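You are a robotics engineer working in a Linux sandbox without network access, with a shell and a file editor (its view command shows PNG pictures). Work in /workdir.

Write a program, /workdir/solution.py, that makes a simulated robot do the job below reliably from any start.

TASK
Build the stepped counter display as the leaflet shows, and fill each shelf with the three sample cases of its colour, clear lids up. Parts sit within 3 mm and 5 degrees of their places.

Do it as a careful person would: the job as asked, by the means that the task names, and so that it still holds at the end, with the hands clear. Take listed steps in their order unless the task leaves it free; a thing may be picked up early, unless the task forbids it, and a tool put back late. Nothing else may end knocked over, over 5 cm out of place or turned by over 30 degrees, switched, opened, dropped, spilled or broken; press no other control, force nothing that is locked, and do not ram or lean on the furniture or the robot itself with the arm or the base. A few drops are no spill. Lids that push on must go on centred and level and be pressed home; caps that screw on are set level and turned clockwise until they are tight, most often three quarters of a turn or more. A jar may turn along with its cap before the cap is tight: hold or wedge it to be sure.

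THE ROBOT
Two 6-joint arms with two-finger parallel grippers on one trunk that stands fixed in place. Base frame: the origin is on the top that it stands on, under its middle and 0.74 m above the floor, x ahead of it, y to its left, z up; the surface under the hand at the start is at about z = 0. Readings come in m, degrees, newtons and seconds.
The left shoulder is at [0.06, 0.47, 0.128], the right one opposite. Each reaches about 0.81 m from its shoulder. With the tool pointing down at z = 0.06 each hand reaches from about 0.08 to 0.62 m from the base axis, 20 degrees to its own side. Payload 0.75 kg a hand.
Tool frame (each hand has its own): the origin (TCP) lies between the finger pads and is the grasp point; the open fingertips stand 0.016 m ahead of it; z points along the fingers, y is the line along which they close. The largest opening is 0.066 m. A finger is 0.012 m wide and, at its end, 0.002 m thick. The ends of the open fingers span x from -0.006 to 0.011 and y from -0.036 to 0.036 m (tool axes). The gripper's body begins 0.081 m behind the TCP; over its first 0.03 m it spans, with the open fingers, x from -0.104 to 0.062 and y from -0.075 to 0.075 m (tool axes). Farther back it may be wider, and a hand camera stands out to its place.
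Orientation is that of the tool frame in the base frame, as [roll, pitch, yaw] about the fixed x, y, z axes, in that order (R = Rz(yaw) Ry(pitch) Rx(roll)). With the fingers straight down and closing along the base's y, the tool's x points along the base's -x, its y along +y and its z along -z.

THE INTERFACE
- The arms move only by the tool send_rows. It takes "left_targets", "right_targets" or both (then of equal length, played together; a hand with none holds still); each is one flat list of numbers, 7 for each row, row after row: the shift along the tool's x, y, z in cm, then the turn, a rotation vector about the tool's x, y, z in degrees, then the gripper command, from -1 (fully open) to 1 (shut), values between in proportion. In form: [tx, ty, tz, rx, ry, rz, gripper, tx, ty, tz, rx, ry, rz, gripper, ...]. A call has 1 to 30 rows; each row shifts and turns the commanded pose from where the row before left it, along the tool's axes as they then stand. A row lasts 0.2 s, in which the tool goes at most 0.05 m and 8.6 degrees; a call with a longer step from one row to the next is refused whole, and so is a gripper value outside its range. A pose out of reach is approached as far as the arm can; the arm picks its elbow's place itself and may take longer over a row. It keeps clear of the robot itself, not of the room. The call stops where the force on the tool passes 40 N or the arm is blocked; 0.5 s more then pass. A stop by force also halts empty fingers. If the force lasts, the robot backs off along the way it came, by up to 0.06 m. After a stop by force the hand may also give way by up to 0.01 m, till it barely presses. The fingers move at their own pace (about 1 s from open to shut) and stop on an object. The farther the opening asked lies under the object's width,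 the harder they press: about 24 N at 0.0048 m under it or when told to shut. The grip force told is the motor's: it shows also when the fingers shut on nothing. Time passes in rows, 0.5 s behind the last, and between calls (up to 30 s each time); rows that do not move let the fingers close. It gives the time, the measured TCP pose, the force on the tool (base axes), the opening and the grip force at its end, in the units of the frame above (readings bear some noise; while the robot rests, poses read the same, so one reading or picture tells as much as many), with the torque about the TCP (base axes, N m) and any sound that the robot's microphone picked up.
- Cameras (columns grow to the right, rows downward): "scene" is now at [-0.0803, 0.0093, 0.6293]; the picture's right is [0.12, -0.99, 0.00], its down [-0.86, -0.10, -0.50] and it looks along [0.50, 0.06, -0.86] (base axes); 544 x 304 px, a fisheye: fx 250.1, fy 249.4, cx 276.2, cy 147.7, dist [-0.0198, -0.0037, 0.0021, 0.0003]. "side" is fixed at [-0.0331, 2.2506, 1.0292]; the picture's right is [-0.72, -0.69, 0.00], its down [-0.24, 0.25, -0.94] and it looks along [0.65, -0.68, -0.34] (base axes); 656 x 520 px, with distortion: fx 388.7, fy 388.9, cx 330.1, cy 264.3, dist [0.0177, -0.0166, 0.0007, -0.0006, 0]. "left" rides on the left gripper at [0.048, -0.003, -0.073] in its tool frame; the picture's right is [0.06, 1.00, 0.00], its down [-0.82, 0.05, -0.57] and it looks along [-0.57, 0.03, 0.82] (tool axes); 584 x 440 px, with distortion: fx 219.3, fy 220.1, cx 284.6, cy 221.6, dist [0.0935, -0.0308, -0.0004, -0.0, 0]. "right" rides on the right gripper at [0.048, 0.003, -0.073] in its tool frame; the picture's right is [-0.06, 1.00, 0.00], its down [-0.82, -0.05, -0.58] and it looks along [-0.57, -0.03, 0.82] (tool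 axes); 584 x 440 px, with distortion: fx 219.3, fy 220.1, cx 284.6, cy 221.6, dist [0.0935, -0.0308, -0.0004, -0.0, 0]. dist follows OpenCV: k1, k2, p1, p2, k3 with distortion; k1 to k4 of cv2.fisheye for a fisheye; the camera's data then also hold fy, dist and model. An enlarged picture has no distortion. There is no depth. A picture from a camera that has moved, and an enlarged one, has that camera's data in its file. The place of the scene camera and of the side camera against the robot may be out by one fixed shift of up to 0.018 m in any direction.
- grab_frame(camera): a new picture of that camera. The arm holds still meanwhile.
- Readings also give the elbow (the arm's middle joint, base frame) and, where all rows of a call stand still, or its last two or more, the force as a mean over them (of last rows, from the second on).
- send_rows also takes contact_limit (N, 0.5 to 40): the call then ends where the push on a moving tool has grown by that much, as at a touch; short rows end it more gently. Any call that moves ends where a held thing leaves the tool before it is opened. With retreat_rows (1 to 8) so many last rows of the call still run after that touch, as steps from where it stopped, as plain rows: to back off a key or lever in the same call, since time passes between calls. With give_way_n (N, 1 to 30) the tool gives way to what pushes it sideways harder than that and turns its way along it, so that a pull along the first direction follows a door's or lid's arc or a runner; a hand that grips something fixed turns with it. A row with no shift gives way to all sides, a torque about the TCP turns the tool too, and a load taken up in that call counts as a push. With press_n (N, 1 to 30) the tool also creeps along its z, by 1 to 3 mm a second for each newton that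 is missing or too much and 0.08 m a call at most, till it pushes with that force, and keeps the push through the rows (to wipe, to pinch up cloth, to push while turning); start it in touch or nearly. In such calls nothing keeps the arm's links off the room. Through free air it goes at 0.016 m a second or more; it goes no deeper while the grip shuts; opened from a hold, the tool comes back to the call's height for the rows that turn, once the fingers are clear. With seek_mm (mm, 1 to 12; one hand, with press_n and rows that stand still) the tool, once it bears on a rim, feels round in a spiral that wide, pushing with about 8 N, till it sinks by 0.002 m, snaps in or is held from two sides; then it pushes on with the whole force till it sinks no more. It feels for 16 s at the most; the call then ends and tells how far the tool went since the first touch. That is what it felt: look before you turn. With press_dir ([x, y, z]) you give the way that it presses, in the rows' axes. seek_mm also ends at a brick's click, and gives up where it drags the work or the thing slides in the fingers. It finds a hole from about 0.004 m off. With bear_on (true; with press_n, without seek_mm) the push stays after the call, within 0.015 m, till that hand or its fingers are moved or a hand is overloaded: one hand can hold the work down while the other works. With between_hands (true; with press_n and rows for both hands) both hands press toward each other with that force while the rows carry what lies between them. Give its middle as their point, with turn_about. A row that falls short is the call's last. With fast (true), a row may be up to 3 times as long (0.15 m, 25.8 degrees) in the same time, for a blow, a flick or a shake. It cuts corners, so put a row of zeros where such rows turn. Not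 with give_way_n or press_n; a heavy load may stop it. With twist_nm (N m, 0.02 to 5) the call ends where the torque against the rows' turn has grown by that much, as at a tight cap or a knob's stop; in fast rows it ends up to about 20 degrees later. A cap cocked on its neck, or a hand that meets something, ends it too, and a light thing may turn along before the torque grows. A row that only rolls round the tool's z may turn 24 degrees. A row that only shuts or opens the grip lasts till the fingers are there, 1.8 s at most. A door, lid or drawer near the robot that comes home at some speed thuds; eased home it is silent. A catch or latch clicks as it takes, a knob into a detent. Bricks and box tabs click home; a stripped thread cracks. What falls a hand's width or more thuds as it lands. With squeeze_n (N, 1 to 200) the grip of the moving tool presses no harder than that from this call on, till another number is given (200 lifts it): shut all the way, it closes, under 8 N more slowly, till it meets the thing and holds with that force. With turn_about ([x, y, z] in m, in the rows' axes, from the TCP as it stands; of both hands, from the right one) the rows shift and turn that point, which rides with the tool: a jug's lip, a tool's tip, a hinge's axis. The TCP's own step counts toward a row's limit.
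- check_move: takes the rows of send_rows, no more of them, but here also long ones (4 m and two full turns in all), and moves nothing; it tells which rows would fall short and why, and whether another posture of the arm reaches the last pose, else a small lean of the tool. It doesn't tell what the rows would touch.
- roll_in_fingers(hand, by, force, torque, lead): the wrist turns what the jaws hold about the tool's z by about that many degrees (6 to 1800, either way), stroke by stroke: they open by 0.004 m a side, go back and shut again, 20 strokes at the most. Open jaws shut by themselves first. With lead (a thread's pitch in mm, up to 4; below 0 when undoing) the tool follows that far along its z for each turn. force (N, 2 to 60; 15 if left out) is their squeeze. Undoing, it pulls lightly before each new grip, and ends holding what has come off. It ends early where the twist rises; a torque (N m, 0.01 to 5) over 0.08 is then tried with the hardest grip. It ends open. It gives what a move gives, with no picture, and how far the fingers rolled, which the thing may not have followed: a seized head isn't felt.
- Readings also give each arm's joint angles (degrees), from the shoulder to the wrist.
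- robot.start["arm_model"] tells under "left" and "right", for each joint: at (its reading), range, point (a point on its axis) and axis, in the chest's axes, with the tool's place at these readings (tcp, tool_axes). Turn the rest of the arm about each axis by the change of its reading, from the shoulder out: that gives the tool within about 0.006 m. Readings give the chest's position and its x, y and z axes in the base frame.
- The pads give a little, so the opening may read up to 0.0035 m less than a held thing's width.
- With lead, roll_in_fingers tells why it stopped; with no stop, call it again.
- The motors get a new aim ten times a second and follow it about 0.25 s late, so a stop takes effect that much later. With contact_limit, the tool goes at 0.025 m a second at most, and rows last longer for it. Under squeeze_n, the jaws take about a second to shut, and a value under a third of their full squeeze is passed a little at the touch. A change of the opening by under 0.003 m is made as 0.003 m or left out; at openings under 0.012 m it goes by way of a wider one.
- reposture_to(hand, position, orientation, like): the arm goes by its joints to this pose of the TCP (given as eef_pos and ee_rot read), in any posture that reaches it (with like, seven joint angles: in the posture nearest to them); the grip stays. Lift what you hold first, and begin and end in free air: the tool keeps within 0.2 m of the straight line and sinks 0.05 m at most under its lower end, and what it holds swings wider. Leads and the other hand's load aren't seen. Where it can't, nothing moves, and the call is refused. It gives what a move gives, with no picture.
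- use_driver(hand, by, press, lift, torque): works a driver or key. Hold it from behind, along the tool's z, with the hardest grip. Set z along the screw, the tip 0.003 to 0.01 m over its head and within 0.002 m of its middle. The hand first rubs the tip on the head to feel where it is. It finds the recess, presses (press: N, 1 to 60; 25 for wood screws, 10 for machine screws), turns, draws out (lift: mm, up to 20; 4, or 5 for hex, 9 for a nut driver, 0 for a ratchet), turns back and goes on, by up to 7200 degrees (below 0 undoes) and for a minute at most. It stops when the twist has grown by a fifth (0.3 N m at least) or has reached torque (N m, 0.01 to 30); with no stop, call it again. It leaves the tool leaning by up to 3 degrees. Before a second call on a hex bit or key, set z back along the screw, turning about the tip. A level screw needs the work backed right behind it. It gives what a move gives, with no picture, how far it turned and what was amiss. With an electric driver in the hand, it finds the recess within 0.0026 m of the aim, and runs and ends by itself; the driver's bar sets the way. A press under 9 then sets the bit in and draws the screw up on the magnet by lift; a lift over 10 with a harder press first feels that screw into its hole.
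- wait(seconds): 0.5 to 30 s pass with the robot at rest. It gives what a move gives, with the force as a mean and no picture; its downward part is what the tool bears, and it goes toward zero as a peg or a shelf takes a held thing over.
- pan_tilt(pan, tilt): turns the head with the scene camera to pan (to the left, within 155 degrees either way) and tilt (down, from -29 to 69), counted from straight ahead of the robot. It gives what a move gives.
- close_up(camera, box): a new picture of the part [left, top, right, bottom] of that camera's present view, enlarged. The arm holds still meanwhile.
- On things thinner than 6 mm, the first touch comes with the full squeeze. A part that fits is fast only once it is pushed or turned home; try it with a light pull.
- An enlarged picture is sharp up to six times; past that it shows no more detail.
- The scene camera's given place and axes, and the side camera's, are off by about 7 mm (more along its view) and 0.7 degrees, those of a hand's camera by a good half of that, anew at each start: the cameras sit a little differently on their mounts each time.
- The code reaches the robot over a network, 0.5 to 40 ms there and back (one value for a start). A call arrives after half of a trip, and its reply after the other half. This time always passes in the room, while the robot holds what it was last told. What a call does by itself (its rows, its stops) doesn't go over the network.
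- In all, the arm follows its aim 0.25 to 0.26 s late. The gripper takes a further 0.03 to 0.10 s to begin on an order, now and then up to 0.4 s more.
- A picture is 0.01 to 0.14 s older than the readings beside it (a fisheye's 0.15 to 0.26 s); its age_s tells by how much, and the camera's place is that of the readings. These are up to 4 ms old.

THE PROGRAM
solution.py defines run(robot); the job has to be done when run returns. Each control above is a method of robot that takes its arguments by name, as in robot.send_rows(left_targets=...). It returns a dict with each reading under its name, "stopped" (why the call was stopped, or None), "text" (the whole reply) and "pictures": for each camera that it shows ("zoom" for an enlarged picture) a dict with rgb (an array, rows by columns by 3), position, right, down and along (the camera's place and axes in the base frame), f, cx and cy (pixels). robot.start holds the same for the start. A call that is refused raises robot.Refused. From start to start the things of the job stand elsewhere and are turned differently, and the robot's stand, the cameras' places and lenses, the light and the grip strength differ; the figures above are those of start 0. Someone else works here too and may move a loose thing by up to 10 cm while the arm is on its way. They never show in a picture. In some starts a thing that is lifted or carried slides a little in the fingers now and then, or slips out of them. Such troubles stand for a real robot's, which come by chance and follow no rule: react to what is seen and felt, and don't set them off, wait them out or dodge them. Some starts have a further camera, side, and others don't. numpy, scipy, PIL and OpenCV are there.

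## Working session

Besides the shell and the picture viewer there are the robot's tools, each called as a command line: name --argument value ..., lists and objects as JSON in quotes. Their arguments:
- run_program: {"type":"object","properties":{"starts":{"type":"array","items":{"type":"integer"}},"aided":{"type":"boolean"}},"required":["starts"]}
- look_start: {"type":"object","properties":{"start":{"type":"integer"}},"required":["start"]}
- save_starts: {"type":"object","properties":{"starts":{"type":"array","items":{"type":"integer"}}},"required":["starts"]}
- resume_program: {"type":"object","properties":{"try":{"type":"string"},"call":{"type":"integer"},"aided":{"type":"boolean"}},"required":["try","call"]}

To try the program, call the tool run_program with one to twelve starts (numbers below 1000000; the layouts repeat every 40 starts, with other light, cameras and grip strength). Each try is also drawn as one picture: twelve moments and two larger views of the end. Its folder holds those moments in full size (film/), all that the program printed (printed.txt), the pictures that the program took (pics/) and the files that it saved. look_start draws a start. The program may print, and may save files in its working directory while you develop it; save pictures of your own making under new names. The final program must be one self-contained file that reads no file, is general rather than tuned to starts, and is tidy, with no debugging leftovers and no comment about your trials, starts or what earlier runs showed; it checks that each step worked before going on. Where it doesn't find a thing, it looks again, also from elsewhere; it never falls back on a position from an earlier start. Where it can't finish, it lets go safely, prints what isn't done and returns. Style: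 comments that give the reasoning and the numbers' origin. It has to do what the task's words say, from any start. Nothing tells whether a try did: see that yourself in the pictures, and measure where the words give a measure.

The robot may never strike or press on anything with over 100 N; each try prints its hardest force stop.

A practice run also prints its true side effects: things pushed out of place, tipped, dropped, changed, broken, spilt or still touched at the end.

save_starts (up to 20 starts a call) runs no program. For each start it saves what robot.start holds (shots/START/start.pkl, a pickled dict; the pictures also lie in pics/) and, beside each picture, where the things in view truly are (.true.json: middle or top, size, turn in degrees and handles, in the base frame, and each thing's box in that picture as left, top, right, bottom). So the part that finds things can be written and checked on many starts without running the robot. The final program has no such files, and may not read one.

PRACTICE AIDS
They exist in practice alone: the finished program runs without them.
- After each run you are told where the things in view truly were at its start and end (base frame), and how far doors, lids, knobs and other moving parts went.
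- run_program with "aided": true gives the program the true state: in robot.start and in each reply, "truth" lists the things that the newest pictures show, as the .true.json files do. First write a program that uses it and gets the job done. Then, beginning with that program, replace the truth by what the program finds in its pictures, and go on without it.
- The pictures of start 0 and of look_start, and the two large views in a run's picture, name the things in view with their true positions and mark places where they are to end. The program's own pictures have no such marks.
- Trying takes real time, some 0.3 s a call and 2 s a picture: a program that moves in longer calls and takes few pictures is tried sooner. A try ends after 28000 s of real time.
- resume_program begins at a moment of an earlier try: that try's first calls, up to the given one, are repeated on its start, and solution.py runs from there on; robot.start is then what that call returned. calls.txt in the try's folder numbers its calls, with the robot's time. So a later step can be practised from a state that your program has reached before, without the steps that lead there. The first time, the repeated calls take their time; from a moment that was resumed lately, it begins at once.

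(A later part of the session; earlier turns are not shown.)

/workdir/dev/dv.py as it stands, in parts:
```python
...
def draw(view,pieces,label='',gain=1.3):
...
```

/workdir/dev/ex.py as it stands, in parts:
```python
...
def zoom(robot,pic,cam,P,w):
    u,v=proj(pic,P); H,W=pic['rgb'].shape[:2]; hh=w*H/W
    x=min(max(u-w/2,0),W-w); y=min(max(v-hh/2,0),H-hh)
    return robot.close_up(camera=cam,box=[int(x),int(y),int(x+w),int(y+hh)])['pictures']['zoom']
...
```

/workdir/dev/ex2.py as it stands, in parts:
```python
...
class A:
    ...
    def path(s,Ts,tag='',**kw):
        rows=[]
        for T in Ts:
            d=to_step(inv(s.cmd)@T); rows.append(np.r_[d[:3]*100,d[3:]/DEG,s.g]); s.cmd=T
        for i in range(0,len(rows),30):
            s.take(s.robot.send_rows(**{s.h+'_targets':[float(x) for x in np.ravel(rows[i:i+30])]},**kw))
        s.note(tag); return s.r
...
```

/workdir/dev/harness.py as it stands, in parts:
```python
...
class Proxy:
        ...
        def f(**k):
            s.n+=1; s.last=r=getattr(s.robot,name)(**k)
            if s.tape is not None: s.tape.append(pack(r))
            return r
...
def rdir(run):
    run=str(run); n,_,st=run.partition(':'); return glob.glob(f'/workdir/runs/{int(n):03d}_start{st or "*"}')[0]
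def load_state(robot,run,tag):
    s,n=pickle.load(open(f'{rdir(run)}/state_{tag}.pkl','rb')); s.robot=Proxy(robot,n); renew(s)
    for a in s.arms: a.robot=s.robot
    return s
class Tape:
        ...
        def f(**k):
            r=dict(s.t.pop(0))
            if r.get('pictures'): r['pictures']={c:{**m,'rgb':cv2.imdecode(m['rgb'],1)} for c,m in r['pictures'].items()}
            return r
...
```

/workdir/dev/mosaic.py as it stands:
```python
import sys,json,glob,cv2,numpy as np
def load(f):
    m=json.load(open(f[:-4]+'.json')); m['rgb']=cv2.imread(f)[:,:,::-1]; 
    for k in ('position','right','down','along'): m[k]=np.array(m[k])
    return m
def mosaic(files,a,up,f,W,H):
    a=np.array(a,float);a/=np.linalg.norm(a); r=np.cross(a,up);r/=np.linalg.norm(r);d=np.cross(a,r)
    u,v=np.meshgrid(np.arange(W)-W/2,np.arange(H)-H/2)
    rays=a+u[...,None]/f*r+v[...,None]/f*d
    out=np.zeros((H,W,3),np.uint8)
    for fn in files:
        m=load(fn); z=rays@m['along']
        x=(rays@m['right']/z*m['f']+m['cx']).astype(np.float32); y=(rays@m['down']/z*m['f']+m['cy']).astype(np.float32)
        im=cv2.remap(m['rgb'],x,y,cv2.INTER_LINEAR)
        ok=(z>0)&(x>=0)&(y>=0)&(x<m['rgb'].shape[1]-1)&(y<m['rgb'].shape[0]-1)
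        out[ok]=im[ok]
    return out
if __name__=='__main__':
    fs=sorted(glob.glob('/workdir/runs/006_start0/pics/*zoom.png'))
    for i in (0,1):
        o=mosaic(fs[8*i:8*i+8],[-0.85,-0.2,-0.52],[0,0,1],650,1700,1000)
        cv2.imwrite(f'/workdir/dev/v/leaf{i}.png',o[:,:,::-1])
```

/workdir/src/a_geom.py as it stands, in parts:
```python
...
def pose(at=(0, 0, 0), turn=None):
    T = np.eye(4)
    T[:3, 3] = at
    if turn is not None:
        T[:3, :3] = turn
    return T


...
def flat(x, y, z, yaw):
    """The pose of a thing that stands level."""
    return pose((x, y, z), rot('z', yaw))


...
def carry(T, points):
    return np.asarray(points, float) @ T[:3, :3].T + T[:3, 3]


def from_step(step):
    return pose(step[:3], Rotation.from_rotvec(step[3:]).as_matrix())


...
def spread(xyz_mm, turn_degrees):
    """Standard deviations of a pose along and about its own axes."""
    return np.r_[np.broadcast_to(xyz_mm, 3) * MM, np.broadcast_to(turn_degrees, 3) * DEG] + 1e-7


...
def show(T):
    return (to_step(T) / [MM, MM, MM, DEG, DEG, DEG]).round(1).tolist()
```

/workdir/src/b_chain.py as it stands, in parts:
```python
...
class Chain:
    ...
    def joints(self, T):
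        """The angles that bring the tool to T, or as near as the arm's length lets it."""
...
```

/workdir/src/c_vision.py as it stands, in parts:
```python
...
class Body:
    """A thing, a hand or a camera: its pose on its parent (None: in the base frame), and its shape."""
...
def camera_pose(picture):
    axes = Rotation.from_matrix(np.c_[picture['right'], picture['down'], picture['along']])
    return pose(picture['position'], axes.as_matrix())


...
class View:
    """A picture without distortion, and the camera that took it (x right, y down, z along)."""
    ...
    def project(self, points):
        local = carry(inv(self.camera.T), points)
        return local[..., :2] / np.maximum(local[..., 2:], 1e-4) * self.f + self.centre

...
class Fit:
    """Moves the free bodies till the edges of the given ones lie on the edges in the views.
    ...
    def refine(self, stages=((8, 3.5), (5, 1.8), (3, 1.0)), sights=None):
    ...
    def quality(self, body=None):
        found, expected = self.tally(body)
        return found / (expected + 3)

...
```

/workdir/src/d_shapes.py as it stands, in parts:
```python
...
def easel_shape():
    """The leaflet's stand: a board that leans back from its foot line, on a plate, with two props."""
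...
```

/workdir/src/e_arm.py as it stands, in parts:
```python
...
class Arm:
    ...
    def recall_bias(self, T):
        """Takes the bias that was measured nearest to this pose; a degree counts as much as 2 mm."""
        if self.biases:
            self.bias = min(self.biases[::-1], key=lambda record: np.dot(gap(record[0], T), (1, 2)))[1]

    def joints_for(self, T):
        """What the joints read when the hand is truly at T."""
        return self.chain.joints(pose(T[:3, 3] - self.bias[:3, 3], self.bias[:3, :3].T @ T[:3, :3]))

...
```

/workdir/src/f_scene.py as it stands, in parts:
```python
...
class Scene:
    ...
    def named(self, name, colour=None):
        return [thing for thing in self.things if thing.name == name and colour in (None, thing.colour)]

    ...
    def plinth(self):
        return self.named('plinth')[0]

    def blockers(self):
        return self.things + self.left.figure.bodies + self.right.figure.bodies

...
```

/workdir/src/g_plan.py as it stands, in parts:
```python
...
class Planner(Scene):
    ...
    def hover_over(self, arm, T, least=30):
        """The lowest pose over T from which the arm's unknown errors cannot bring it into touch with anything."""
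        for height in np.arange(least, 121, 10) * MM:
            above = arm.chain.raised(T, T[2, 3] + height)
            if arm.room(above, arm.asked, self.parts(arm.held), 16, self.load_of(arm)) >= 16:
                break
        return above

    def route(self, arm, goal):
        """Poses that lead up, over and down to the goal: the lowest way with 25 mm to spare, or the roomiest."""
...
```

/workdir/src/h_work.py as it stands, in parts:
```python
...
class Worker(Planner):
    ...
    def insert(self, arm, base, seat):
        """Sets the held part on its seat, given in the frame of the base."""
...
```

```bash
cd /workdir; cat dev/ov.py dev/sv.py; cat src/c_vision.py | sed -n 1,260p
```

```text
# python3 ov.py RUN[:start] n n ... [r]   (r: replay the looks with the present code)
from harness import *
import time,a_geom
ks=[int(k) for k in sys.argv[2:] if k!='r']; ims=[]
for k in ks:
    if 'r' in sys.argv:
        import h_work; h_work.log=print
        s,a,kw=load_look(sys.argv[1],k); t=time.time(); im=picture(s.look(*a,**kw),f'{k} {a[1].name}'); print('  %.1fs'%(time.time()-t))
    else: im=cv2.imread(f'{rdir(sys.argv[1])}/ov{k:03d}.jpg')
    ims+=[im[:,i:i+584] for i in range(0,im.shape[1],584)]
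sheet(ims,2 if len(ims)<5 else 3,scale=1 if len(ims)<5 else 0.8)
# python3 sv.py RUN:start STATE pic pic ... : the state's things drawn on the run's scene zooms
from harness import *
from fake import overlay
s,n=pickle.load(open(f'{rdir(sys.argv[1])}/state_{sys.argv[2]}.pkl','rb')); ims=[]
from mosaic import load
for k in sys.argv[3:]:
    m=load(glob.glob(f'{rdir(sys.argv[1])}/pics/{int(k):03d}_*.png')[0])
    v=View(m,Body('c',local=pose(turn=camera_pose(m)[:3,:3]),parent=s.head),s.white); ims.append(overlay(v,s.things,s.blockers(),k))
sheet(ims,min(3,len(ims)),scale=0.85)
from a_geom import *


# ------------------------------------------------------------------ fitting edge models to pictures

# Range of hue (degrees) and least saturation after white balance. Wood (27 to 39) and yellow (41 to 50) lie close,
# so shapes have to tell them apart; shadows are warm, so these two need more saturation.
HUES = {'wood': (18, 44, 0.26), 'yellow': (38, 62, 0.26), 'pink': (-48, 4, 0.16), 'teal': (148, 196, 0.16),
        'blue': (198, 238, 0.2)}
# Weights on red, green and blue that sum to zero: grey gives 0, the named colour a large value.
TINT = {'wood': np.array([1, 0, -1]), 'pink': np.array([1, -1, 0]),
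        'teal': np.array([-1, 0.7, 0.3]), 'yellow': np.array([0.5, 0.5, -1]), 'blue': np.array([-1, 0, 1])}


def rounded(half_x, half_y, radius=0.0):
    """The corners of a rectangle, counter-clockwise; a rounded corner is drawn as three chords."""
    return np.array([[sx * (half_x - radius) + radius * np.cos(a), sy * (half_y - radius) + radius * np.sin(a)]
                     for k, (sx, sy) in enumerate([(1, 1), (-1, 1), (-1, -1), (1, -1)])
                     for a in ((np.array([0, 30, 60, 90]) + 90 * k) * DEG if radius else [0])])


class Solid:
    """A convex piece: its planes, its corners, and dots along its edges for testing clearance."""

    def __init__(self, corners, clear):
        hull = ConvexHull(corners)
        self.corners, self.clear = corners, clear
        self.planes = np.unique(hull.equations.round(7), axis=0)
        self.middle = corners.mean(0)
        self.radius = norm(corners - self.middle).max()
        on = np.abs(corners @ self.planes[:, :3].T + self.planes[:, 3]) < 1e-6
        self.dots = np.concatenate([np.linspace(corners[i], corners[j], int(norm(corners[i] - corners[j]) / (6 * MM)) + 2)
                                    for i, j in combinations(range(len(corners)), 2) if (on[i] & on[j]).sum() > 1])

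    def distance(self, points):
        """From each point to the surface, below 0 inside; near corners it errs on the short side."""
        return (points @ self.planes[:, :3].T + self.planes[:, 3]).max(1)


class Shape:
    """The edges that a camera can find on a thing, and the convex solids that it is made of. Given in mm.

    An edge may name the side on which the thing's colour shows stronger (a lit top face against a side
    face or the background). That tells apart edges which run close together.
    """

    def __init__(self, turns=1):
        self.edges, self.rich_side = np.zeros((0, 2, 3)), np.zeros((0, 3))
        self.solids = []
        self.alike = [flat(0, 0, 0, 360 * k / turns) for k in range(turns)]  # the turns that change nothing

    def line(self, a, b, rich=(0, 0, 0)):
        self.edges = np.r_[self.edges, np.array([[a, b]], float) * MM]
        self.rich_side = np.r_[self.rich_side, [unit(rich)]]

    def ring(self, half_x, half_y, z, rich=None, radius=0.0, at=(0, 0)):
        """A level rectangle. rich: 'in', 'out' or 'up'."""
        points = np.insert(rounded(half_x, half_y, radius) + at, 2, z, axis=1)
        for a, b in zip(points, np.roll(points, -1, 0)):
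            inward = np.cross(UP, b - a)
            self.line(a, b, {'in': inward, 'out': -inward, 'up': UP, None: 0 * UP}[rich])

    def posts(self, half_x, half_y, low, high):
        for x, y in rounded(half_x, half_y):
            self.line((x, y, low), (x, y, high))

    def box(self, xs, ys, zs):
        self.hull(list(product(xs, ys, zs)))

    def hull(self, corners, clear=False):
        self.solids.append(Solid(np.array(corners, float) * MM, clear))

    @cached_property
    def corners(self):
        return np.concatenate([solid.corners for solid in self.solids])

    @cached_property
    def middle(self):
        return (self.corners.min(0) + self.corners.max(0)) / 2

    @cached_property
    def radius(self):
        return norm(self.corners - self.middle).max()

    @cached_property
    def painted(self):
        """Dots where the thing has its colour: throughout the solids that are not clear."""
        low, high = self.corners.min(0), self.corners.max(0)
        dots = np.stack(np.meshgrid(*np.linspace(low, high, 23)[1::2].T), -1).reshape(-1, 3)
        return dots[np.min([solid.distance(dots) for solid in self.solids if not solid.clear], 0) < 0]


class Body:
    """A thing, a hand or a camera: its pose on its parent (None: in the base frame), and its shape."""

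    def __init__(self, name, shape=None, local=None, parent=None, colour=None):
        self.name, self.shape, self.parent, self.colour = name, shape, parent, colour
        self.local = np.eye(4) if local is None else local
        self.seat = None  # a part's true place on its parent, once it is fitted

    @property
    def T(self):
        return self.local if self.parent is None else self.parent.T @ self.local

    @property
    def askew(self):
        """Whether it is a part that lies on the display but not on its seat, or is not yet known to."""
        return bool(self.colour) and self.parent is not None and bool(self.parent.colour) and self.seat is None

    def put(self, T, parent=None):
        self.parent = parent
        self.local = T if parent is None else inv(parent.T) @ T

    def rides_on(self, other):
        return self is other or (self.parent is not None and self.parent.rides_on(other))


def camera_pose(picture):
    axes = Rotation.from_matrix(np.c_[picture['right'], picture['down'], picture['along']])
    return pose(picture['position'], axes.as_matrix())


def box_around(points, lens, aspect, least):
    """The box in a camera's plain picture that takes in the points (given in the camera's frame)."""
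    across = norm(points[:, :2]) + 1e-9
    angle = np.arctan2(across, points[:, 2]).clip(0, 1.1)
    radius = angle if lens.get('model') == 'fisheye' else np.tan(angle)
    radius = radius * (1 + lens['dist'][0] * radius.clip(0, 1) ** 2)
    size = np.array(lens['rgb'].shape[1::-1])
    pixels = (points[:, :2] * (radius / across * lens['f'])[:, None] + (lens['cx'], lens['cy'])).clip(0, size)
    low, high = pixels.min(0), pixels.max(0)
    half = np.minimum(max(*((high - low) / (1, aspect)), least) * np.array([1, aspect]), size) / 2
    middle = ((low + high) / 2).clip(half, size - half)
    return np.r_[middle - half, middle + half].round().astype(int).tolist()


def white_of(pixels):
    """The light's colour from pixels that are mostly table, which is a light grey."""
    brightness = pixels.sum(-1)
    white = np.median(pixels[brightness >= np.percentile(brightness, 60)], 0)
    return white / 150


class View:
    """A picture without distortion, and the camera that took it (x right, y down, z along)."""

    def __init__(self, picture, camera, white=(1, 1, 1)):
        self.camera = camera
        self.rgb = (picture['rgb'] / np.asarray(white)).astype(np.float32)
        self.f, self.centre = picture['f'], np.array([picture['cx'], picture['cy']])
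        self.size = np.array(self.rgb.shape[1::-1])
        # In the logarithm a shadow changes no edge's contrast; the 20 keeps the grain of dark places down.
        self.log = np.log(self.rgb + 20)
        self.blurred = {}

    def project(self, points):
        local = carry(inv(self.camera.T), points)
        return local[..., :2] / np.maximum(local[..., 2:], 1e-4) * self.f + self.centre

    def rays(self, pixels):
        xy = (np.asarray(pixels, float) - self.centre) / self.f
        return np.concatenate([xy, np.ones_like(xy[..., :1])], -1) @ self.camera.T[:3, :3].T

    def sample(self, image, pixels):
        pixels = pixels.astype(np.float32)
        return cv2.remap(image, pixels[..., 0], pixels[..., 1], cv2.INTER_LINEAR, borderMode=cv2.BORDER_REPLICATE)

    def on_level(self, pixel, z):
        """The point at height z that a pixel shows."""
        eye, ray = self.camera.T[:3, 3], self.rays(pixel)
        return eye + ray * (z - eye[2]) / np.minimum(ray[..., 2:], -1e-3)

    def shows(self, points):
        pixels = self.project(points)
        return ((pixels > 0) & (pixels < self.size)).all()

    @cached_property
    def hsv(self):
        return cv2.split(cv2.cvtColor(cv2.GaussianBlur(self.rgb, (0, 0), 1.0), cv2.COLOR_RGB2HSV))

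    def coloured(self, colour):
        """The pixels of that colour."""
        hue, saturation, value = self.hsv
        low, high, least = HUES[colour]
        return ((hue - low) % 360 < high - low) & (saturation * value > least * value + 2) & (value > 20)

    def covered(self, bodies, grow=0):
        """The pixels that the bodies cover."""
        mask = np.zeros(self.rgb.shape[:2], np.uint8)
        for body in bodies:
            for solid in body.shape.solids:
                corners = carry(body.T, solid.corners)
                if carry(inv(self.camera.T), corners)[:, 2].min() > 0.005:
                    cv2.fillConvexPoly(mask, cv2.convexHull(self.project(corners).round().astype(np.int32)), 1)
        return cv2.dilate(mask, np.ones((2 * grow + 1, 2 * grow + 1))) > 0

    @cached_property
    def edge_maps(self):
        """For 12 directions, at half size: how clearly (0 to 1) an edge of that direction passes near each pixel."""
        soft = cv2.GaussianBlur(self.log, (0, 0), 1.3)
        gx, gy = cv2.Sobel(soft, -1, 1, 0) / 8, cv2.Sobel(soft, -1, 0, 1) / 8
        a, b = (cv2.GaussianBlur(m.sum(2), (0, 0), 1.2) for m in (gx * gx - gy * gy, 2 * gx * gy))
        size, angle = np.hypot(a, b) ** 0.5, np.arctan2(b, a)
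        size /= size + 0.02 + cv2.GaussianBlur(size, (0, 0), 6)
        return [cv2.GaussianBlur(np.float32(size * np.exp(8 * (np.cos(angle - k * np.pi / 6) - 1))), (0, 0), 1.5)[::2, ::2]
                for k in range(12)]

    def blurred_maps(self, blur):
        """The edge maps blurred by so many of their pixels, inside a rim of zeros."""
        if blur not in self.blurred:
            self.blurred[blur] = np.array([np.pad(cv2.GaussianBlur(m, (0, 0), blur + 0.1) * (1 + blur / 2), 1)
                                           for m in self.edge_maps])
        return self.blurred[blur]


def hidden(points, eye, bodies):
    """Which of the points one of the bodies hides from the eye."""
    blocked = np.zeros(len(points), bool)
    reach = norm(points - eye)
    rays = (points - eye) / reach[:, None]
    for body in bodies:
        T = body.T
        solids = [solid for solid in body.shape.solids if not solid.clear]
        middles = carry(T, [solid.middle for solid in solids]) - eye
        along = (rays @ middles.T).clip(0, reach[:, None])
        aside = (middles ** 2).sum(1) - 2 * along * (rays @ middles.T) + along ** 2
        for solid, near in zip(solids, (aside < np.array([solid.radius for solid in solids]) ** 2).T):
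            near &= ~blocked
            if near.any():
                normals = solid.planes[:, :3] @ T[:3, :3].T
                # The solids count as 0.15 mm smaller, so that none hides its own edges.
                outside = (points[near] - T[:3, 3]) @ normals.T + solid.planes[:, 3] + 0.15 * MM
                rate = (eye - points[near]) @ normals.T
                cross = -outside / np.where(np.abs(rate) < 1e-9, 1e-9, rate)
                enter = np.where(rate <= -1e-9, cross, 0).max(1).clip(0)
                blocked[near] = enter < np.where(rate > -1e-9, cross, 1).min(1)
    return blocked


def clearance(movers, obstacles, enough):
    """The least distance between two sets of bodies, below 0 where they overlap; at most enough."""
    def placed(bodies):
        solids = [(body.T, solid) for body in bodies for solid in body.shape.solids]
        return solids, np.reshape([carry(T, s.middle) for T, s in solids], (-1, 3)), np.array([s.radius for _, s in solids])

    (ours, here, size), (theirs, there, bulk) = placed(movers), placed(obstacles)
    apart = norm(here[:, None] - there) - size[:, None] - bulk
    for i, j in np.argwhere(apart < enough):
        (A, a), (B, b) = ours[i], theirs[j]
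        across = inv(B) @ A
        if (carry(across, a.corners) @ b.planes[:, :3].T + b.planes[:, 3]).min(0).max() < enough:
            enough = min(enough, b.distance(carry(across, a.dots)).min(), a.distance(carry(inv(across), b.dots)).min())
    return enough


class Pieces:
    """The short pieces of one body's edges that a view should show."""
    LENGTH = 16  # pixels

    def __init__(self, view, body, blockers, border=4):
```

```bash
cd /workdir; sed -n 260,500p src/c_vision.py
```

```text
    def __init__(self, view, body, blockers, border=4):
        self.view, self.body = view, body
        eye = view.camera.T
        ends = carry(body.T, body.shape.edges)
        along = np.linspace(0, 1, 9)[:, None]
        probes = ends[:, None, 0] * (1 - along) + ends[:, None, 1] * along
        depth = carry(inv(eye), probes)[..., 2].clip(0.04).min(1)
        count = np.ceil(norm(ends[:, 1] - ends[:, 0]) * view.f / depth / self.LENGTH).astype(int).clip(1, 60)
        self.edge = np.repeat(np.arange(len(count)), count)
        self.share = 1 / count[self.edge]
        self.part = (np.arange(len(self.edge)) - (np.cumsum(count) - count)[self.edge] + 0.5) * self.share
        self.place(body.shape.edges)
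        points, reach = carry(body.T, self.points), self.half @ body.T[:3, :3].T
        pixels = view.project(points)
        keep = (carry(inv(eye), points)[:, 2] > 0.02) & (pixels > border).all(1) & (pixels < view.size - border).all(1)
        keep &= norm(view.project(points + reach) - pixels) > 1.5
        ends = np.concatenate([(points + side * reach)[keep] for side in (-0.7, 0.7)])
        keep[keep] = ~hidden(ends, eye[:3, 3], blockers).reshape(2, -1).any(0)
        self.edge, self.part, self.share = self.edge[keep], self.part[keep], self.share[keep]
        self.place(body.shape.edges)

    def place(self, edges):
        a, b = edges[self.edge, 0], edges[self.edge, 1]
        self.points, self.half = a + (b - a) * self.part[:, None], (b - a) * self.share[:, None] / 2

    def pixels(self):
        return self.view.project(carry(self.body.T, self.points))

    def aim(self):
        self.origin = self.pixels()
        self.reach = self.view.project(carry(self.body.T, self.points + self.half)) - self.origin
        self.normal = unit(self.reach)[:, ::-1] * [1, -1]
        self.kind = np.round(np.arctan2(*self.normal.T[::-1]) / DEG / 15).astype(int) % 12  # which edge map it is on
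        self.length = np.minimum(2 * norm(self.reach) / self.LENGTH, 1)

    def scan(self, width):
        """Finds the steps of colour across each piece, to a fraction of a pixel."""
        self.aim()
        across = np.arange(-width - 4, width + 5)
        line = self.origin[:, None] + self.normal[:, None] * across[:, None]
        profile = np.mean([self.view.sample(self.view.log, line + t * self.reach[:, None])
                           for t in np.linspace(-0.8, 0.8, 9)], 0)
        step = norm(gaussian_filter1d(profile, 1.0, axis=1, order=1))
        before, here, after = step[:, 2:-4], step[:, 3:-3], step[:, 4:-2]
        self.offsets = across[3:-3] + 0.5 * (before - after) / np.minimum(before - 2 * here + after, -1e-9)
        # A crisp edge stands out from its flanks; the soft edge of a shadow does not.
        crisp = here - 0.5 * np.minimum(step[:, :-6], step[:, 6:])
        peak = (here >= before) & (here > after)
        self.clarity = np.where(peak, crisp ** 2 / (crisp ** 2 + 0.014 ** 2), 0)
        self.offsets = np.where(peak, self.offsets, 1e3)
        if self.body.colour:
            rich = self.body.shape.rich_side[self.edge] * MM
            side = ((self.view.project(carry(self.body.T, self.points + rich)) - self.origin) * self.normal).sum(1)
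            rise = gaussian_filter1d(np.exp(profile) @ TINT[self.body.colour], 1.0, axis=1, order=1)[:, 3:-3]
            self.clarity[rise * side[:, None] < -1e-3] *= 0.15

    def match(self, tolerance):
        """For each piece the way to the likeliest step, and how much that counts."""
        miss = self.offsets - ((self.pixels() - self.origin) * self.normal).sum(1)[:, None]
        merit = self.clarity * np.exp(-0.5 * (miss / tolerance) ** 2)
        best = (np.arange(len(miss)), merit.argmax(1))
        return np.where(merit[best] > 1e-4, miss[best], 0), merit[best] * self.length

    def motions(self, free):
        """The pieces in the camera's frame, and how they move there with each free pose: pieces x 3 x (6 a pose)."""
        eye = self.view.camera.T
        points = carry(self.body.T, self.points)
        motions = np.zeros((len(points), 3, 6 * len(free)))
        for k, node in enumerate(free):
            sign = self.body.rides_on(node) - self.view.camera.rides_on(node)
            if sign:
                shift = sign * eye[:3, :3].T @ node.T[:3, :3]
                motions[..., 6 * k:6 * k + 3] = shift
                motions[..., 6 * k + 3:6 * k + 6] = np.cross(carry(inv(node.T), points)[:, None], shift)
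        return carry(inv(eye), points), motions

    def slopes(self, free):
        """How the pieces move in the picture with each free pose."""
        points, motions = self.motions(free)
        x, y, z = points.T
        return np.stack([np.c_[1 / z, 0 * z, -x / z ** 2], np.c_[0 * z, 1 / z, -y / z ** 2]], 1) * self.view.f @ motions

    def scorer(self, free, thinning):
        """A function that tells, for many steps of the free poses at once, about how many pieces would lie on an edge."""
        self.aim()
        view = self.view
        points, motions, kinds, lengths = (column[::thinning] for column in (*self.motions(free), self.kind, self.length))

        def score(steps, blur):
            maps = view.blurred_maps(blur)
            x, y, z = np.moveaxis(np.float32(points[..., None]) + np.float32(motions) @ np.float32(steps.T), 1, 0)
            scale = np.float32(view.f / 2) / np.maximum(z, 0.01)
            u, v = ((a * scale + np.float32(centre / 2 + 1.5)).astype(np.int32).clip(0, size - 1)
                    for a, centre, size in zip((x, y), view.centre, maps.shape[:0:-1]))
            return 3 * thinning * lengths @ maps[kinds[:, None], v, u]  # the maps are about a third on an edge
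        return score


class Fit:
    """Moves the free bodies till the edges of the given ones lie on the edges in the views.

    sights: (view, bodies) pairs. free: {body: spread of its pose as it is believed now}.
    """
    NOISE = 1.0  # pixels; more than the grain gives, as the errors along an edge are not independent

    def __init__(self, sights, free, blockers):
        self.sights, self.free, self.blockers = sights, list(free), blockers
        self.believed = self.state()
        self.weight = np.concatenate([free[node] for node in self.free]) ** -2.0
        self.pieces, self.covariance = [], np.diag(1 / self.weight)

    def state(self):
        return [node.local for node in self.free]

    def restore(self, state):
        for node, local in zip(self.free, state):
            node.local = local

    def drift(self):
        return np.concatenate([to_step(inv(a) @ b) for a, b in zip(self.believed, self.state())])

    def cut(self, sights, border=4):
        pieces = [Pieces(view, body, self.blockers, border) for view, bodies in sights for body in bodies
                  if len(body.shape.edges)]
        return [p for p in pieces if len(p.points)]

    def solve(self, rows, misses, weights):
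        normal = np.diag(self.weight)
        pull = -self.weight * self.drift()
        for row, miss, weight in zip(rows, misses, weights):
            normal += (row.T * weight) @ row
            pull += (row.T * weight) @ miss
        self.covariance = np.linalg.inv(normal)
        step = (self.covariance @ pull).reshape(-1, 6)
        self.restore([local @ from_step(s) for local, s in zip(self.state(), step)])

    def refine(self, stages=((8, 3.5), (5, 1.8), (3, 1.0)), sights=None):
        for width, tolerance in stages:
            self.pieces = self.cut(sights or self.sights)
            for p in self.pieces:
                p.scan(width)
            rows = [np.einsum('ni,nij->nj', p.normal, p.slopes(self.free)) for p in self.pieces]
            for _ in range(5):
                found = [p.match(tolerance) for p in self.pieces]
                self.solve(rows, [m for m, _ in found], [w / (self.NOISE * tolerance) ** 2 for _, w in found])
        return self

    def tally(self, body=None):
        """How much edge was found where it should be, and how much should be there (in pieces)."""
        pieces = [p for p in self.pieces if body is None or p.body is body]
        return sum(p.match(1.0)[1].sum() for p in pieces), sum(p.length.sum() for p in pieces)

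    def quality(self, body=None):
        found, expected = self.tally(body)
        return found / (expected + 3)

    def search(self, view, bodies, radius, starts=None, paint=None, judge=lambda: 1, keep=5):
        """For a first guess that is up to radius pixels off: from each start, slides the edges over the
        picture; then refines the best few matches and keeps the one that shows the most edge.

        paint: how well each pixel suits the last of the bodies. judge: a factor on a refined match's merit.
        """
        r = int(radius) // 2
        maps = [np.pad(m, 2 * r + 2) for m in view.edge_maps]
        if paint is not None:
            paint = np.pad(paint[::2, ::2].astype(np.float32), 2 * r + 2)

        def window(image, pixel):
            u, v = (np.round(pixel.clip(-2 * r, view.size + 2 * r) / 2).astype(int) + r + 2).tolist()
            return image[v:v + 2 * r + 1, u:u + 2 * r + 1]

        guesses = []
        for start in starts or [self.state()]:
            self.restore(start)
            pieces = self.cut([(view, bodies)], border=-r)
            if not pieces:
                continue
            for p in pieces:
                p.aim()
            pixels, kinds, lengths = (np.concatenate([getattr(p, a) for p in pieces]) for a in ('origin', 'kind', 'length'))
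            score = sum((window(maps[kind], pixel) - 0.04) * length for pixel, kind, length in zip(pixels, kinds, lengths))
            if paint is not None:
                dots = view.project(carry(bodies[-1].T, bodies[-1].shape.painted))
                score *= 0.1 + np.mean([window(paint, dot) for dot in dots[::len(dots) // 30 + 1]], 0)
            peaks = np.argwhere(score == cv2.dilate(score, np.ones((5, 5))))
            for v, u in peaks[np.argsort(-score[tuple(peaks.T)])[:keep]]:
                guesses.append((score[v, u], start, pieces, pixels + 2 * np.array([u - r, v - r])))
        results, tried = [(-np.inf, self.believed, self.believed)], []
        for _, start, pieces, target in sorted(guesses, key=lambda guess: -guess[0])[:5 * keep]:
            self.believed = start
            self.restore(start)
            for _ in range(3):
                rows = np.concatenate([p.slopes(self.free) for p in pieces]).reshape(2 * len(target), -1)
                miss = target - np.concatenate([p.pixels() for p in pieces])
                self.solve([rows], [miss.ravel()], [np.full(miss.size, 2.0 / len(target))])
            outline = np.concatenate([view.project(carry(body.T, body.shape.corners)) for body in bodies])
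            if any(np.median(norm(outline - other)) < 4 for other in tried):
                continue
            tried.append(outline)
            self.refine(((12, 5.0), (8, 3.0), (4, 1.3)), [(view, bodies)])
            found, expected = self.tally()
            results.append((judge() * (found - 0.2 * expected) - 0.5 * (self.weight * self.drift() ** 2).sum(), start, self.state()))
            if len(tried) == keep:
                break
        _, self.believed, best = max(results, key=lambda result: result[0])
        self.restore(best)
        return self

    def hunt(self, keep=8):
        """For a first guess as rough as its spread: scores many random poses on the edge maps, lets the
        best climb by ever smaller random steps, refines the few highest and keeps the one with the most edge."""
        pieces = self.cut(self.sights, border=-10)
        self.results = []
        if not pieces:
            return self
        thinning = sum(len(p.points) for p in pieces) // 400 + 1
        scorers = [p.scorer(self.free, thinning) for p in pieces]
        slopes = np.concatenate([p.slopes(self.free) for p in pieces])
        stiffness = np.einsum('nij,nik->jk', slopes, slopes) / len(slopes)
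        random, count = np.random.default_rng(0), len(self.weight)
        steps = np.zeros((1, count))
        # Pixels that a step moves the edges by, blur of the maps, tries from each pose, poses kept.
        for stride, blur, tries, kept in ((999, 3, 16000, 150), (5, 2, 40, 100), (3, 1, 40, 60), (2, 0, 40, 40), (1, 0, 40, 40)):
            scatter = np.linalg.inv(np.diag(self.weight) + stiffness / stride ** 2)
            moves = np.r_[random.multivariate_normal(np.zeros(count), scatter, tries - 1), np.zeros((1, count))]
            tried = (steps[:, None] + moves).reshape(-1, count)
            scores = sum(score(tried, blur) for score in scorers) - 0.3 * tried ** 2 @ self.weight
            best = scores.reshape(-1, tries).argmax(1) + tries * np.arange(len(steps)) if len(steps) > 1 else np.arange(tries)
            steps = tried[best[np.argsort(-scores[best])[:kept]]]
        start, chosen, results = self.state(), [], []
        for step in [np.zeros(count), *steps]:
            if len(chosen) < keep and all((step - other) @ stiffness @ (step - other) > 6 for other in chosen):
                chosen.append(step)
                self.restore([local @ from_step(s) for local, s in zip(start, step.reshape(-1, 6))])
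                found, expected = self.refine(((6, 2.5), (4, 1.3))).tally()
                results.append((found - 0.2 * expected - 0.5 * self.weight @ self.drift() ** 2, self.state()))
        self.results = [round(float(r[0])) for r in results]
        self.restore(max(results, key=lambda result: result[0])[1])
        return self
```

```bash
cd /workdir/dev; python3 ov.py 39:5 1 2; cp v/t.png v/a.png; python3 ov.py 39:0 17 19;  python3 -c "
import cv2,numpy as np
a=cv2.imread('v/a.png');b=cv2.imread('v/t.png');print(a.shape,b.shape);cv2.imwrite('v/t.png',np.vstack([a,b]))"
```

```text
(443, 1168, 3) (443, 1168, 3)
```

View /workdir/dev/v/t.png

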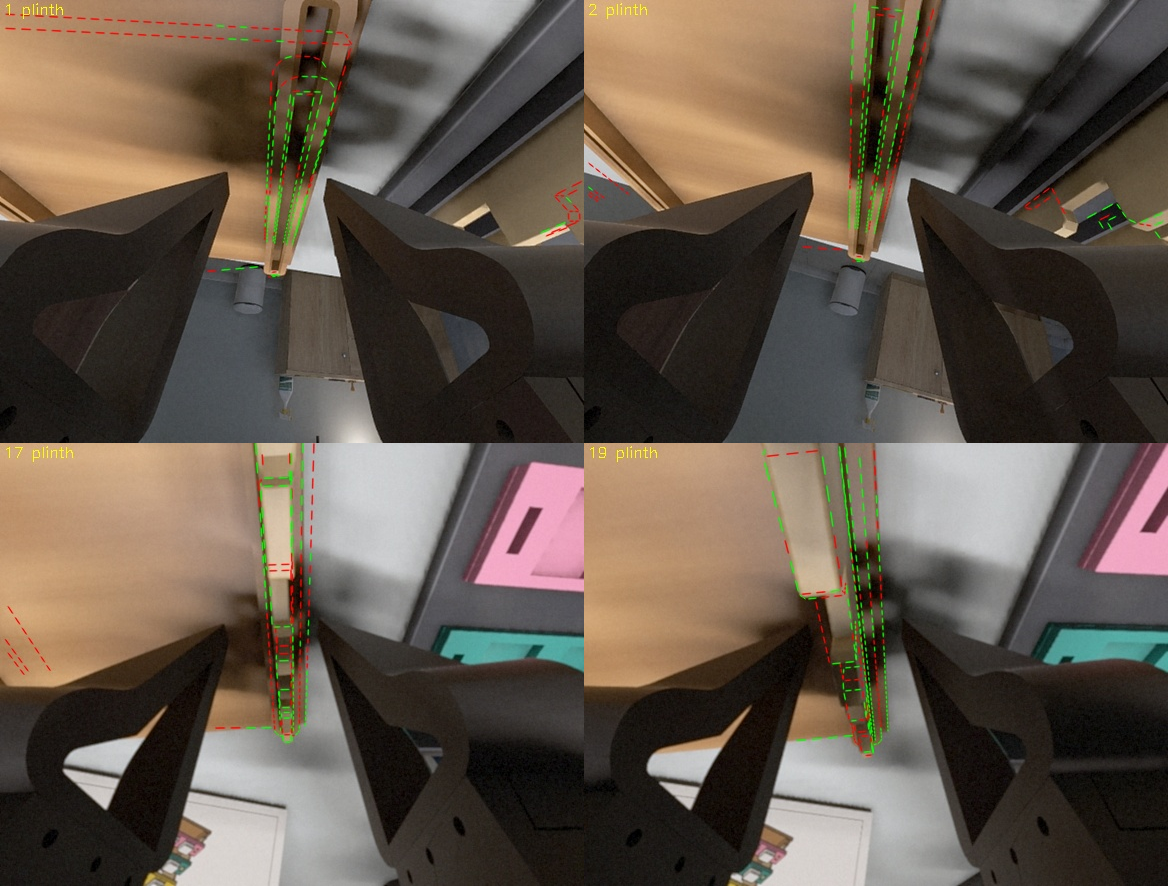

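```bash
cd /workdir; grep -n -B14 "arm stopped" runs/039_start5/log.txt | sed 's/, / /g' | cut -c1-190; dev/lg 39:5 'look left cheek|look right' 150 | head -12
```

```text
862-   ov 64 after call 799
863-look right plinth q0.72 all0.71 [[89 90 86]]  hand [13.6 11.1 -0.9 -1.6 -1.7 -0.5] 
864-  steer [0.2 0.9 -11.9 -0.3 0.4 -0.1]
865-  steer [0.1 0.2 -5.2 -0.1 0.4 -0.1]
866-  steer [-0.2 1.0 -1.2 -0.1 0.4 -0.1]
867-  steer [-0.1 1.3 -8.0 -0.2 0.4 -0.1]
868-  steer [-0.1 1.6 -0.2 -0.7 0.4 -0.1]
869-  steer [-0.2 1.6 2.1 -0.9 0.4 -0.1]
870-at plinth [-0.1 -1.3 1.1 -0.5 0.4 -0.1]
871-opening 18.2
872-  drag [-0.3 1.8 0.3 -0.5 0.1 -0.5] [-0.  -0.  -0.   0.  -0.3  0.3] 18.2
873-refind plinth wood q0.85 c1.00 [-1.1 -0.7 -0.4 -0.1 -0.1 -0.2] 
874-  now [482.7 -12.2 0.0 0.0 0.0 140.5] -0.4536263132473657
875-stroke right [4.5 88.0 27.5 0.0 180.0 0.0] 2 2
876:TROUBLE the right arm stopped: stopped in row 6 (right hand): the force on the tool passed its limit at 58 N (the readings are from after the stop); the commanded pose is now the measure
--
1265-  steer [-0.0 -0.6 -0.7 -0.1 0.0 0.1]
1266-  steer [-0.0 -0.6 -8.7 -0.1 0.0 0.1]
1267-  steer [0.1 0.3 -2.2 -0.2 0.0 0.2]
1268-  steer [0.1 0.2 0.1 -0.2 0.0 0.2]
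1269-at plinth [0.1 0.2 0.1 -0.2 0.0 0.2]
1270-opening 18.2
1271-  drag [2.2 -1.7 0.8 -0.4 0.1 0.7] [ 0.1 -0.6  1.   0.1 -0.7 -0.4] 18.2
1272-refind plinth wood q0.85 c1.00 [-1.1 -0.6 -0.6 -0.1 -0.1 -0.1] 
1273-  now [488.3 -11.7 0.0 0.0 0.0 139.3] 0.698469974792129
1274-stroke right [4.5 88.0 27.5 0.0 180.0 0.0] 2 2
1275-   ov 95 after call 1179
1276-look right plinth q0.00 all0.00 [[] []]  hand [-13.6 11.7 -1.2 2.2 -1.1 -0.4] 
1277-TROUBLE the plinth is not where it was
1278-STATE 18 call 1181
1279:TROUBLE the right arm stopped: stopped in row 28 (right hand): the force on the tool passed its limit at 47 N (the readings are from after the stop); the commanded pose is now the measu
look right plinth q0.74 all0.74 [[25 71 72]]  hand [-13.6 -5.2 -3.3 -0.1 -0.8 -0.6] 
look right plinth q0.78 all0.78 [[84 81 81]]  hand [-12.9 -4.0 -3.4 0.3 -0.9 -0.7] 
look left cheek q0.77 all0.66 [[5 112 75]]  hand [-6.6 -15.8 2.0 3.2 2.1 -3.7] 
look left cheek q0.72 all0.66 [[155 158]]  hand [-5.9 -15.0 0.7 3.3 2.4 -3.6] 
look left cheek q0.55 all0.66 [[112] [87 91] [70 70]]  hand [-11.8 1.0 0.8 4.1 0.1 -3.3] 
look left cheek q0.81 all0.59 [[105 89 94]]  hand [-4.2 -13.8 4.0 2.4 2.4 -3.6] 
look left cheek q0.71 all0.59 [[112 84 87]]  hand [-4.6 -13.0 3.5 2.5 2.4 -3.9] 
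look left cheek q0.63 all0.72 [[142] [30 33 33] [70 90 91]]  hand [-13.6 1.1 2.3 3.8 -1.1 -3.8] 
look right plinth q0.69 all0.73 [[102 117 113]]  hand [15.1 4.2 -5.0 -1.6 -1.4 -0.2] 
look right plinth q0.63 all0.72 [[123 120]]  hand [15.3 4.6 -4.8 -1.7 -1.2 -0.3] 
look right plinth q0.73 all0.77 [[81 118 114]]  hand [13.7 -12.3 0.7 -2.2 0.4 -0.7] 
look right plinth q0.70 all0.73 [[109 109]]  hand [13.5 -12.7 1.0 -2.3 0.3 -0.7] 
```

```bash
cd /workdir; sed -n '815,835p' runs/039_start5/calls.txt | cut -c1-260; grep -n "STATE" runs/039_start5/log.txt | tail -9; ls runs/039_start5/film
```

```text
815 1005.1 s close_up
816 1010.3 s send_rows
817 1012.1 s send_rows
818 1012.9 s reposture_to
819 1013.9 s wait
820 1014.9 s wait
821 1017.8 s send_rows
822 1024.6 s send_rows
823 1030.2 s send_rows
824 1030.2 s close_up
825 1030.2 s close_up
826 1030.7 s close_up
827 1031.3 s close_up
828 1031.4 s close_up
829 1031.7 s close_up
830 1032.2 s close_up
831 1032.5 s close_up
832 1034.5 s close_up
833 1034.6 s close_up
834 1034.6 s close_up
835 1035.1 s close_up
738:STATE 11 call 691
741:STATE 12 call 691
877:STATE 13 call 818
1025:STATE 14 call 959
1028:STATE 15 call 959
1176:STATE 16 call 1096
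1179:STATE 17 call 1096
1278:STATE 18 call 1181
1280:STATE 19 call 1189
00_0s.png
01_48s.png
02_90s.png
03_163s.png
04_264s.png
05_368s.png
06_586s.png
07_762s.png
08_951s.png
09_1173s.png
10_1374s.png
11_1645s.png
```

```bash
cd /workdir/dev; cat > /tmp/t.py <<'E'
import sys; sys.path.insert(0,'/workdir/dev')
from harness import *
from i_build import *
class R:
    start=None; Refused=Exception
s=load_state(R(),'39:5','12')
arm=s.right
s.plinth.local=flat(.4827,-.0122,0,140.5)
hold=from_step(np.array([4.5e-3,.088,.0275,0,np.pi,0]))
T=s.plinth.T@hold; arm.asked=40
print('now',arm.chain.joints(arm.hand.T).round(), arm.chain.joints(arm.reading.T).round())
g=s.hover_over(arm,T); way=s.route(arm,g); arm.recall_bias(g); print(show(arm.bias))
for W in way+[T]: print(show(W)[:3],arm.chain.joints(W).round(),arm.joints_for(W).round())
E
python3 /tmp/t.py; python3 - <<'E'
import pickle
s=pickle.load(open('/workdir/shots/0/start.pkl','rb'))
for j in s['arm_model']['right']['joints'] if 'joints' in s['arm_model']['right'] else s['arm_model']['right'].items(): print(str(j)[:200])
E
```

```text
now [ 10. -15.  97.  -0.  97.  10.] [ 13. -15.  98.   1.  97.  13.]
[3.7, -17.3, 0.8, 0.0, 2.5, 0.4]
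[333.9, -421.1, 273.8] [ 10. -15.  97.  -0.  97.  10.] [ 14. -17.  99.  -1.  95.  14.]
[390.7, -112.5, 273.8] [ 47.  34.  31.   0. 116. -93.] [ 50.  36.  27.  -2. 116. -91.]
[423.3, -77.2, 57.5] [ 47.  41.  61.   0.  79. -93.] [ 49.  42.  59.  -2.  78. -90.]
[423.3, -77.2, 27.5] [ 47.  42.  63.   0.  74. -93.] [ 49.  44.  61.  -2.  73. -90.]
('at', [54.73, 33.01, 0.0, 40.72, 0.05, 107.27, 54.48])
('range', [[-175.0, 175.0], [-104.0, 70.0], [0.0, 0.0], [2.0, 178.0], [-175.0, 175.0], [-105.0, 126.0], [-175.0, 175.0]])
('point', [[0.06, -0.47, -0.048], [0.06, -0.47, 0.0], [0.06, -0.47, 0.0], [0.1832, -0.2958, 0.2192], [0.2941, -0.139, 0.2752], [0.3495, -0.0607, 0.3032], [0.3484, -0.0621, 0.1985]])
('axis', [[0.0, 0.0, 1.0], [-0.8164, 0.5774, 0.0], [0.0, 0.0, 0.0], [-0.8164, 0.5774, 0.0], [0.5543, 0.7838, 0.2801], [-0.8166, 0.5773, 0.0008], [-0.0107, -0.0138, -0.9998]])
('slides', [False, False, False, False, False, False, False])
('tcp', [0.3474, -0.0634, 0.1035])
('tool_axes', [[-0.9999, -0.0037, 0.0099], [-0.0039, 0.9999, -0.0137], [-0.0099, -0.0138, -0.9999]])
```

```bash
cd /workdir/dev; ls ../runs/039_start3/pics | head -30 | tr '\n' ' '; python3 - <<'E'
import sys; sys.path.insert(0,'/workdir/dev')
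from harness import *
from mosaic import load
from i_build import *
ims=[]
for run,st in (('39:3','1'),('39:0','1')):
    s,n=pickle.load(open(f'{rdir(run)}/state_{st}.pkl','rb'))
    fs=sorted(glob.glob(f'{rdir(run)}/pics/*zoom.png'))
    m=load(fs[2]); v=View(m,Body('c',local=pose(turn=camera_pose(m)[:3,:3]),parent=s.head),s.white)
    e=s.named('easel')[0]; f=Fit([(v,[e])],{e:spread(1,.1)},s.blockers()).refine(); print(fs[2],f.quality(),show(e.T))
    ims.append(draw(v,f.pieces,run,1.4))
cv2.imwrite('v/t.png',np.vstack(ims))
E
```

```text
000_left.json 000_left.png 000_right.json 000_right.png 000_scene.json 000_scene.png 000_side.json 000_side.png 009_scene.json 009_scene.png 012_zoom.json 012_zoom.png 015_zoom.json 015_zoom.png 016_zoom.json 016_zoom.png 017_zoom.json 017_zoom.png 018_zoom.json 018_zoom.png 020_zoom.json 020_zoom.png 021_zoom.json 021_zoom.png 022_zoom.json 022_zoom.png 024_zoom.json 024_zoom.png 025_zoom.json 025_zoom.png /workdir/runs/039_start3/pics/016_zoom.png 0.6460691270705752 [303.3, -88.4, -0.4, -0.0, -0.1, 6.5]
/workdir/runs/039_start0/pics/016_zoom.png 0.6376613204500953 [302.0, 73.4, 0.1, 0.1, -0.2, -7.9]
```

View /workdir/dev/v/t.png

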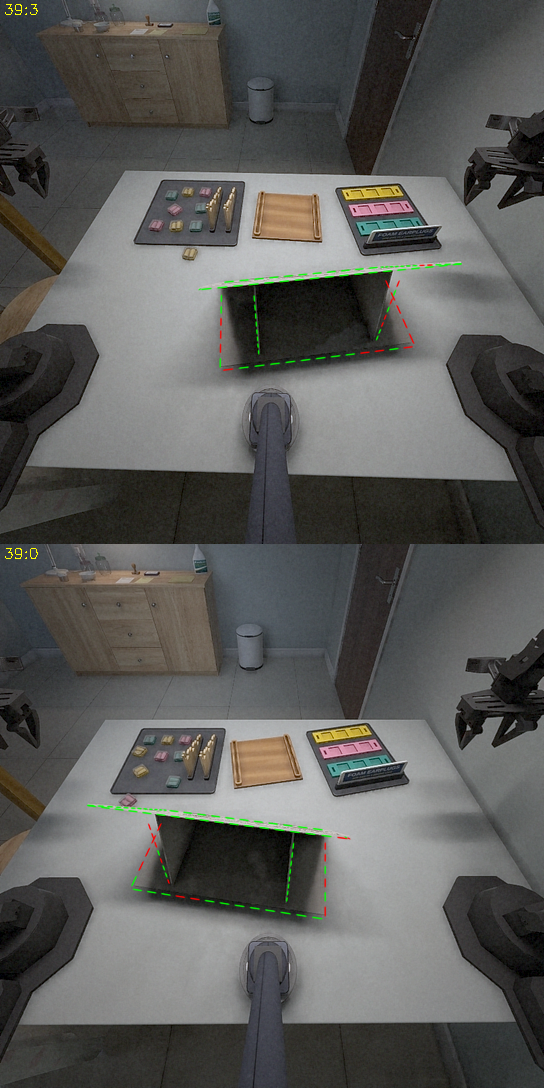

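```bash
cd /workdir/dev; cat > /tmp/e.py <<'E'
import sys; sys.path.insert(0,'/workdir/dev')
from harness import *
from mosaic import load
from i_build import *
ims=[]
for run,st in (('39:3','1'),('39:0','1'),('39:10','1')):
    s,n=pickle.load(open(f'{rdir(run)}/state_{st}.pkl','rb'))
    fs=sorted(glob.glob(f'{rdir(run)}/pics/*zoom.png'))
    m=load(fs[2]); v=View(m,Body('c',local=pose(turn=camera_pose(m)[:3,:3]),parent=s.head),s.white)
    e=s.named('easel')[0]; e.shape=easel_shape()
    if len(sys.argv)>1: f=Fit([(v,[e])],{e:spread((10,10,.2),(.05,.05,2))},s.blockers()).refine(); print(f.quality(),show(e.T))
    P=v.project(carry(e.T,e.shape.edges)); lo=(P.reshape(-1,2).min(0)-12).astype(int); k=3
    im=(v.rgb[lo[1]:lo[1]+130,lo[0]:lo[0]+300]/255).clip(0,1)**.55*255; im=cv2.resize(im.astype(np.uint8)[...,::-1],None,fx=k,fy=k,interpolation=cv2.INTER_CUBIC).copy()
    for a,b in P:
        for t in np.linspace(0,1,12): cv2.circle(im,tuple((((a+(b-a)*t)-lo+.5)*k).astype(int).tolist()),1,(0,0,255),-1)
    ims.append(im)
cv2.imwrite('v/t.png',np.vstack(ims))
E
python3 /tmp/e.py
```

```text
(no output)
```

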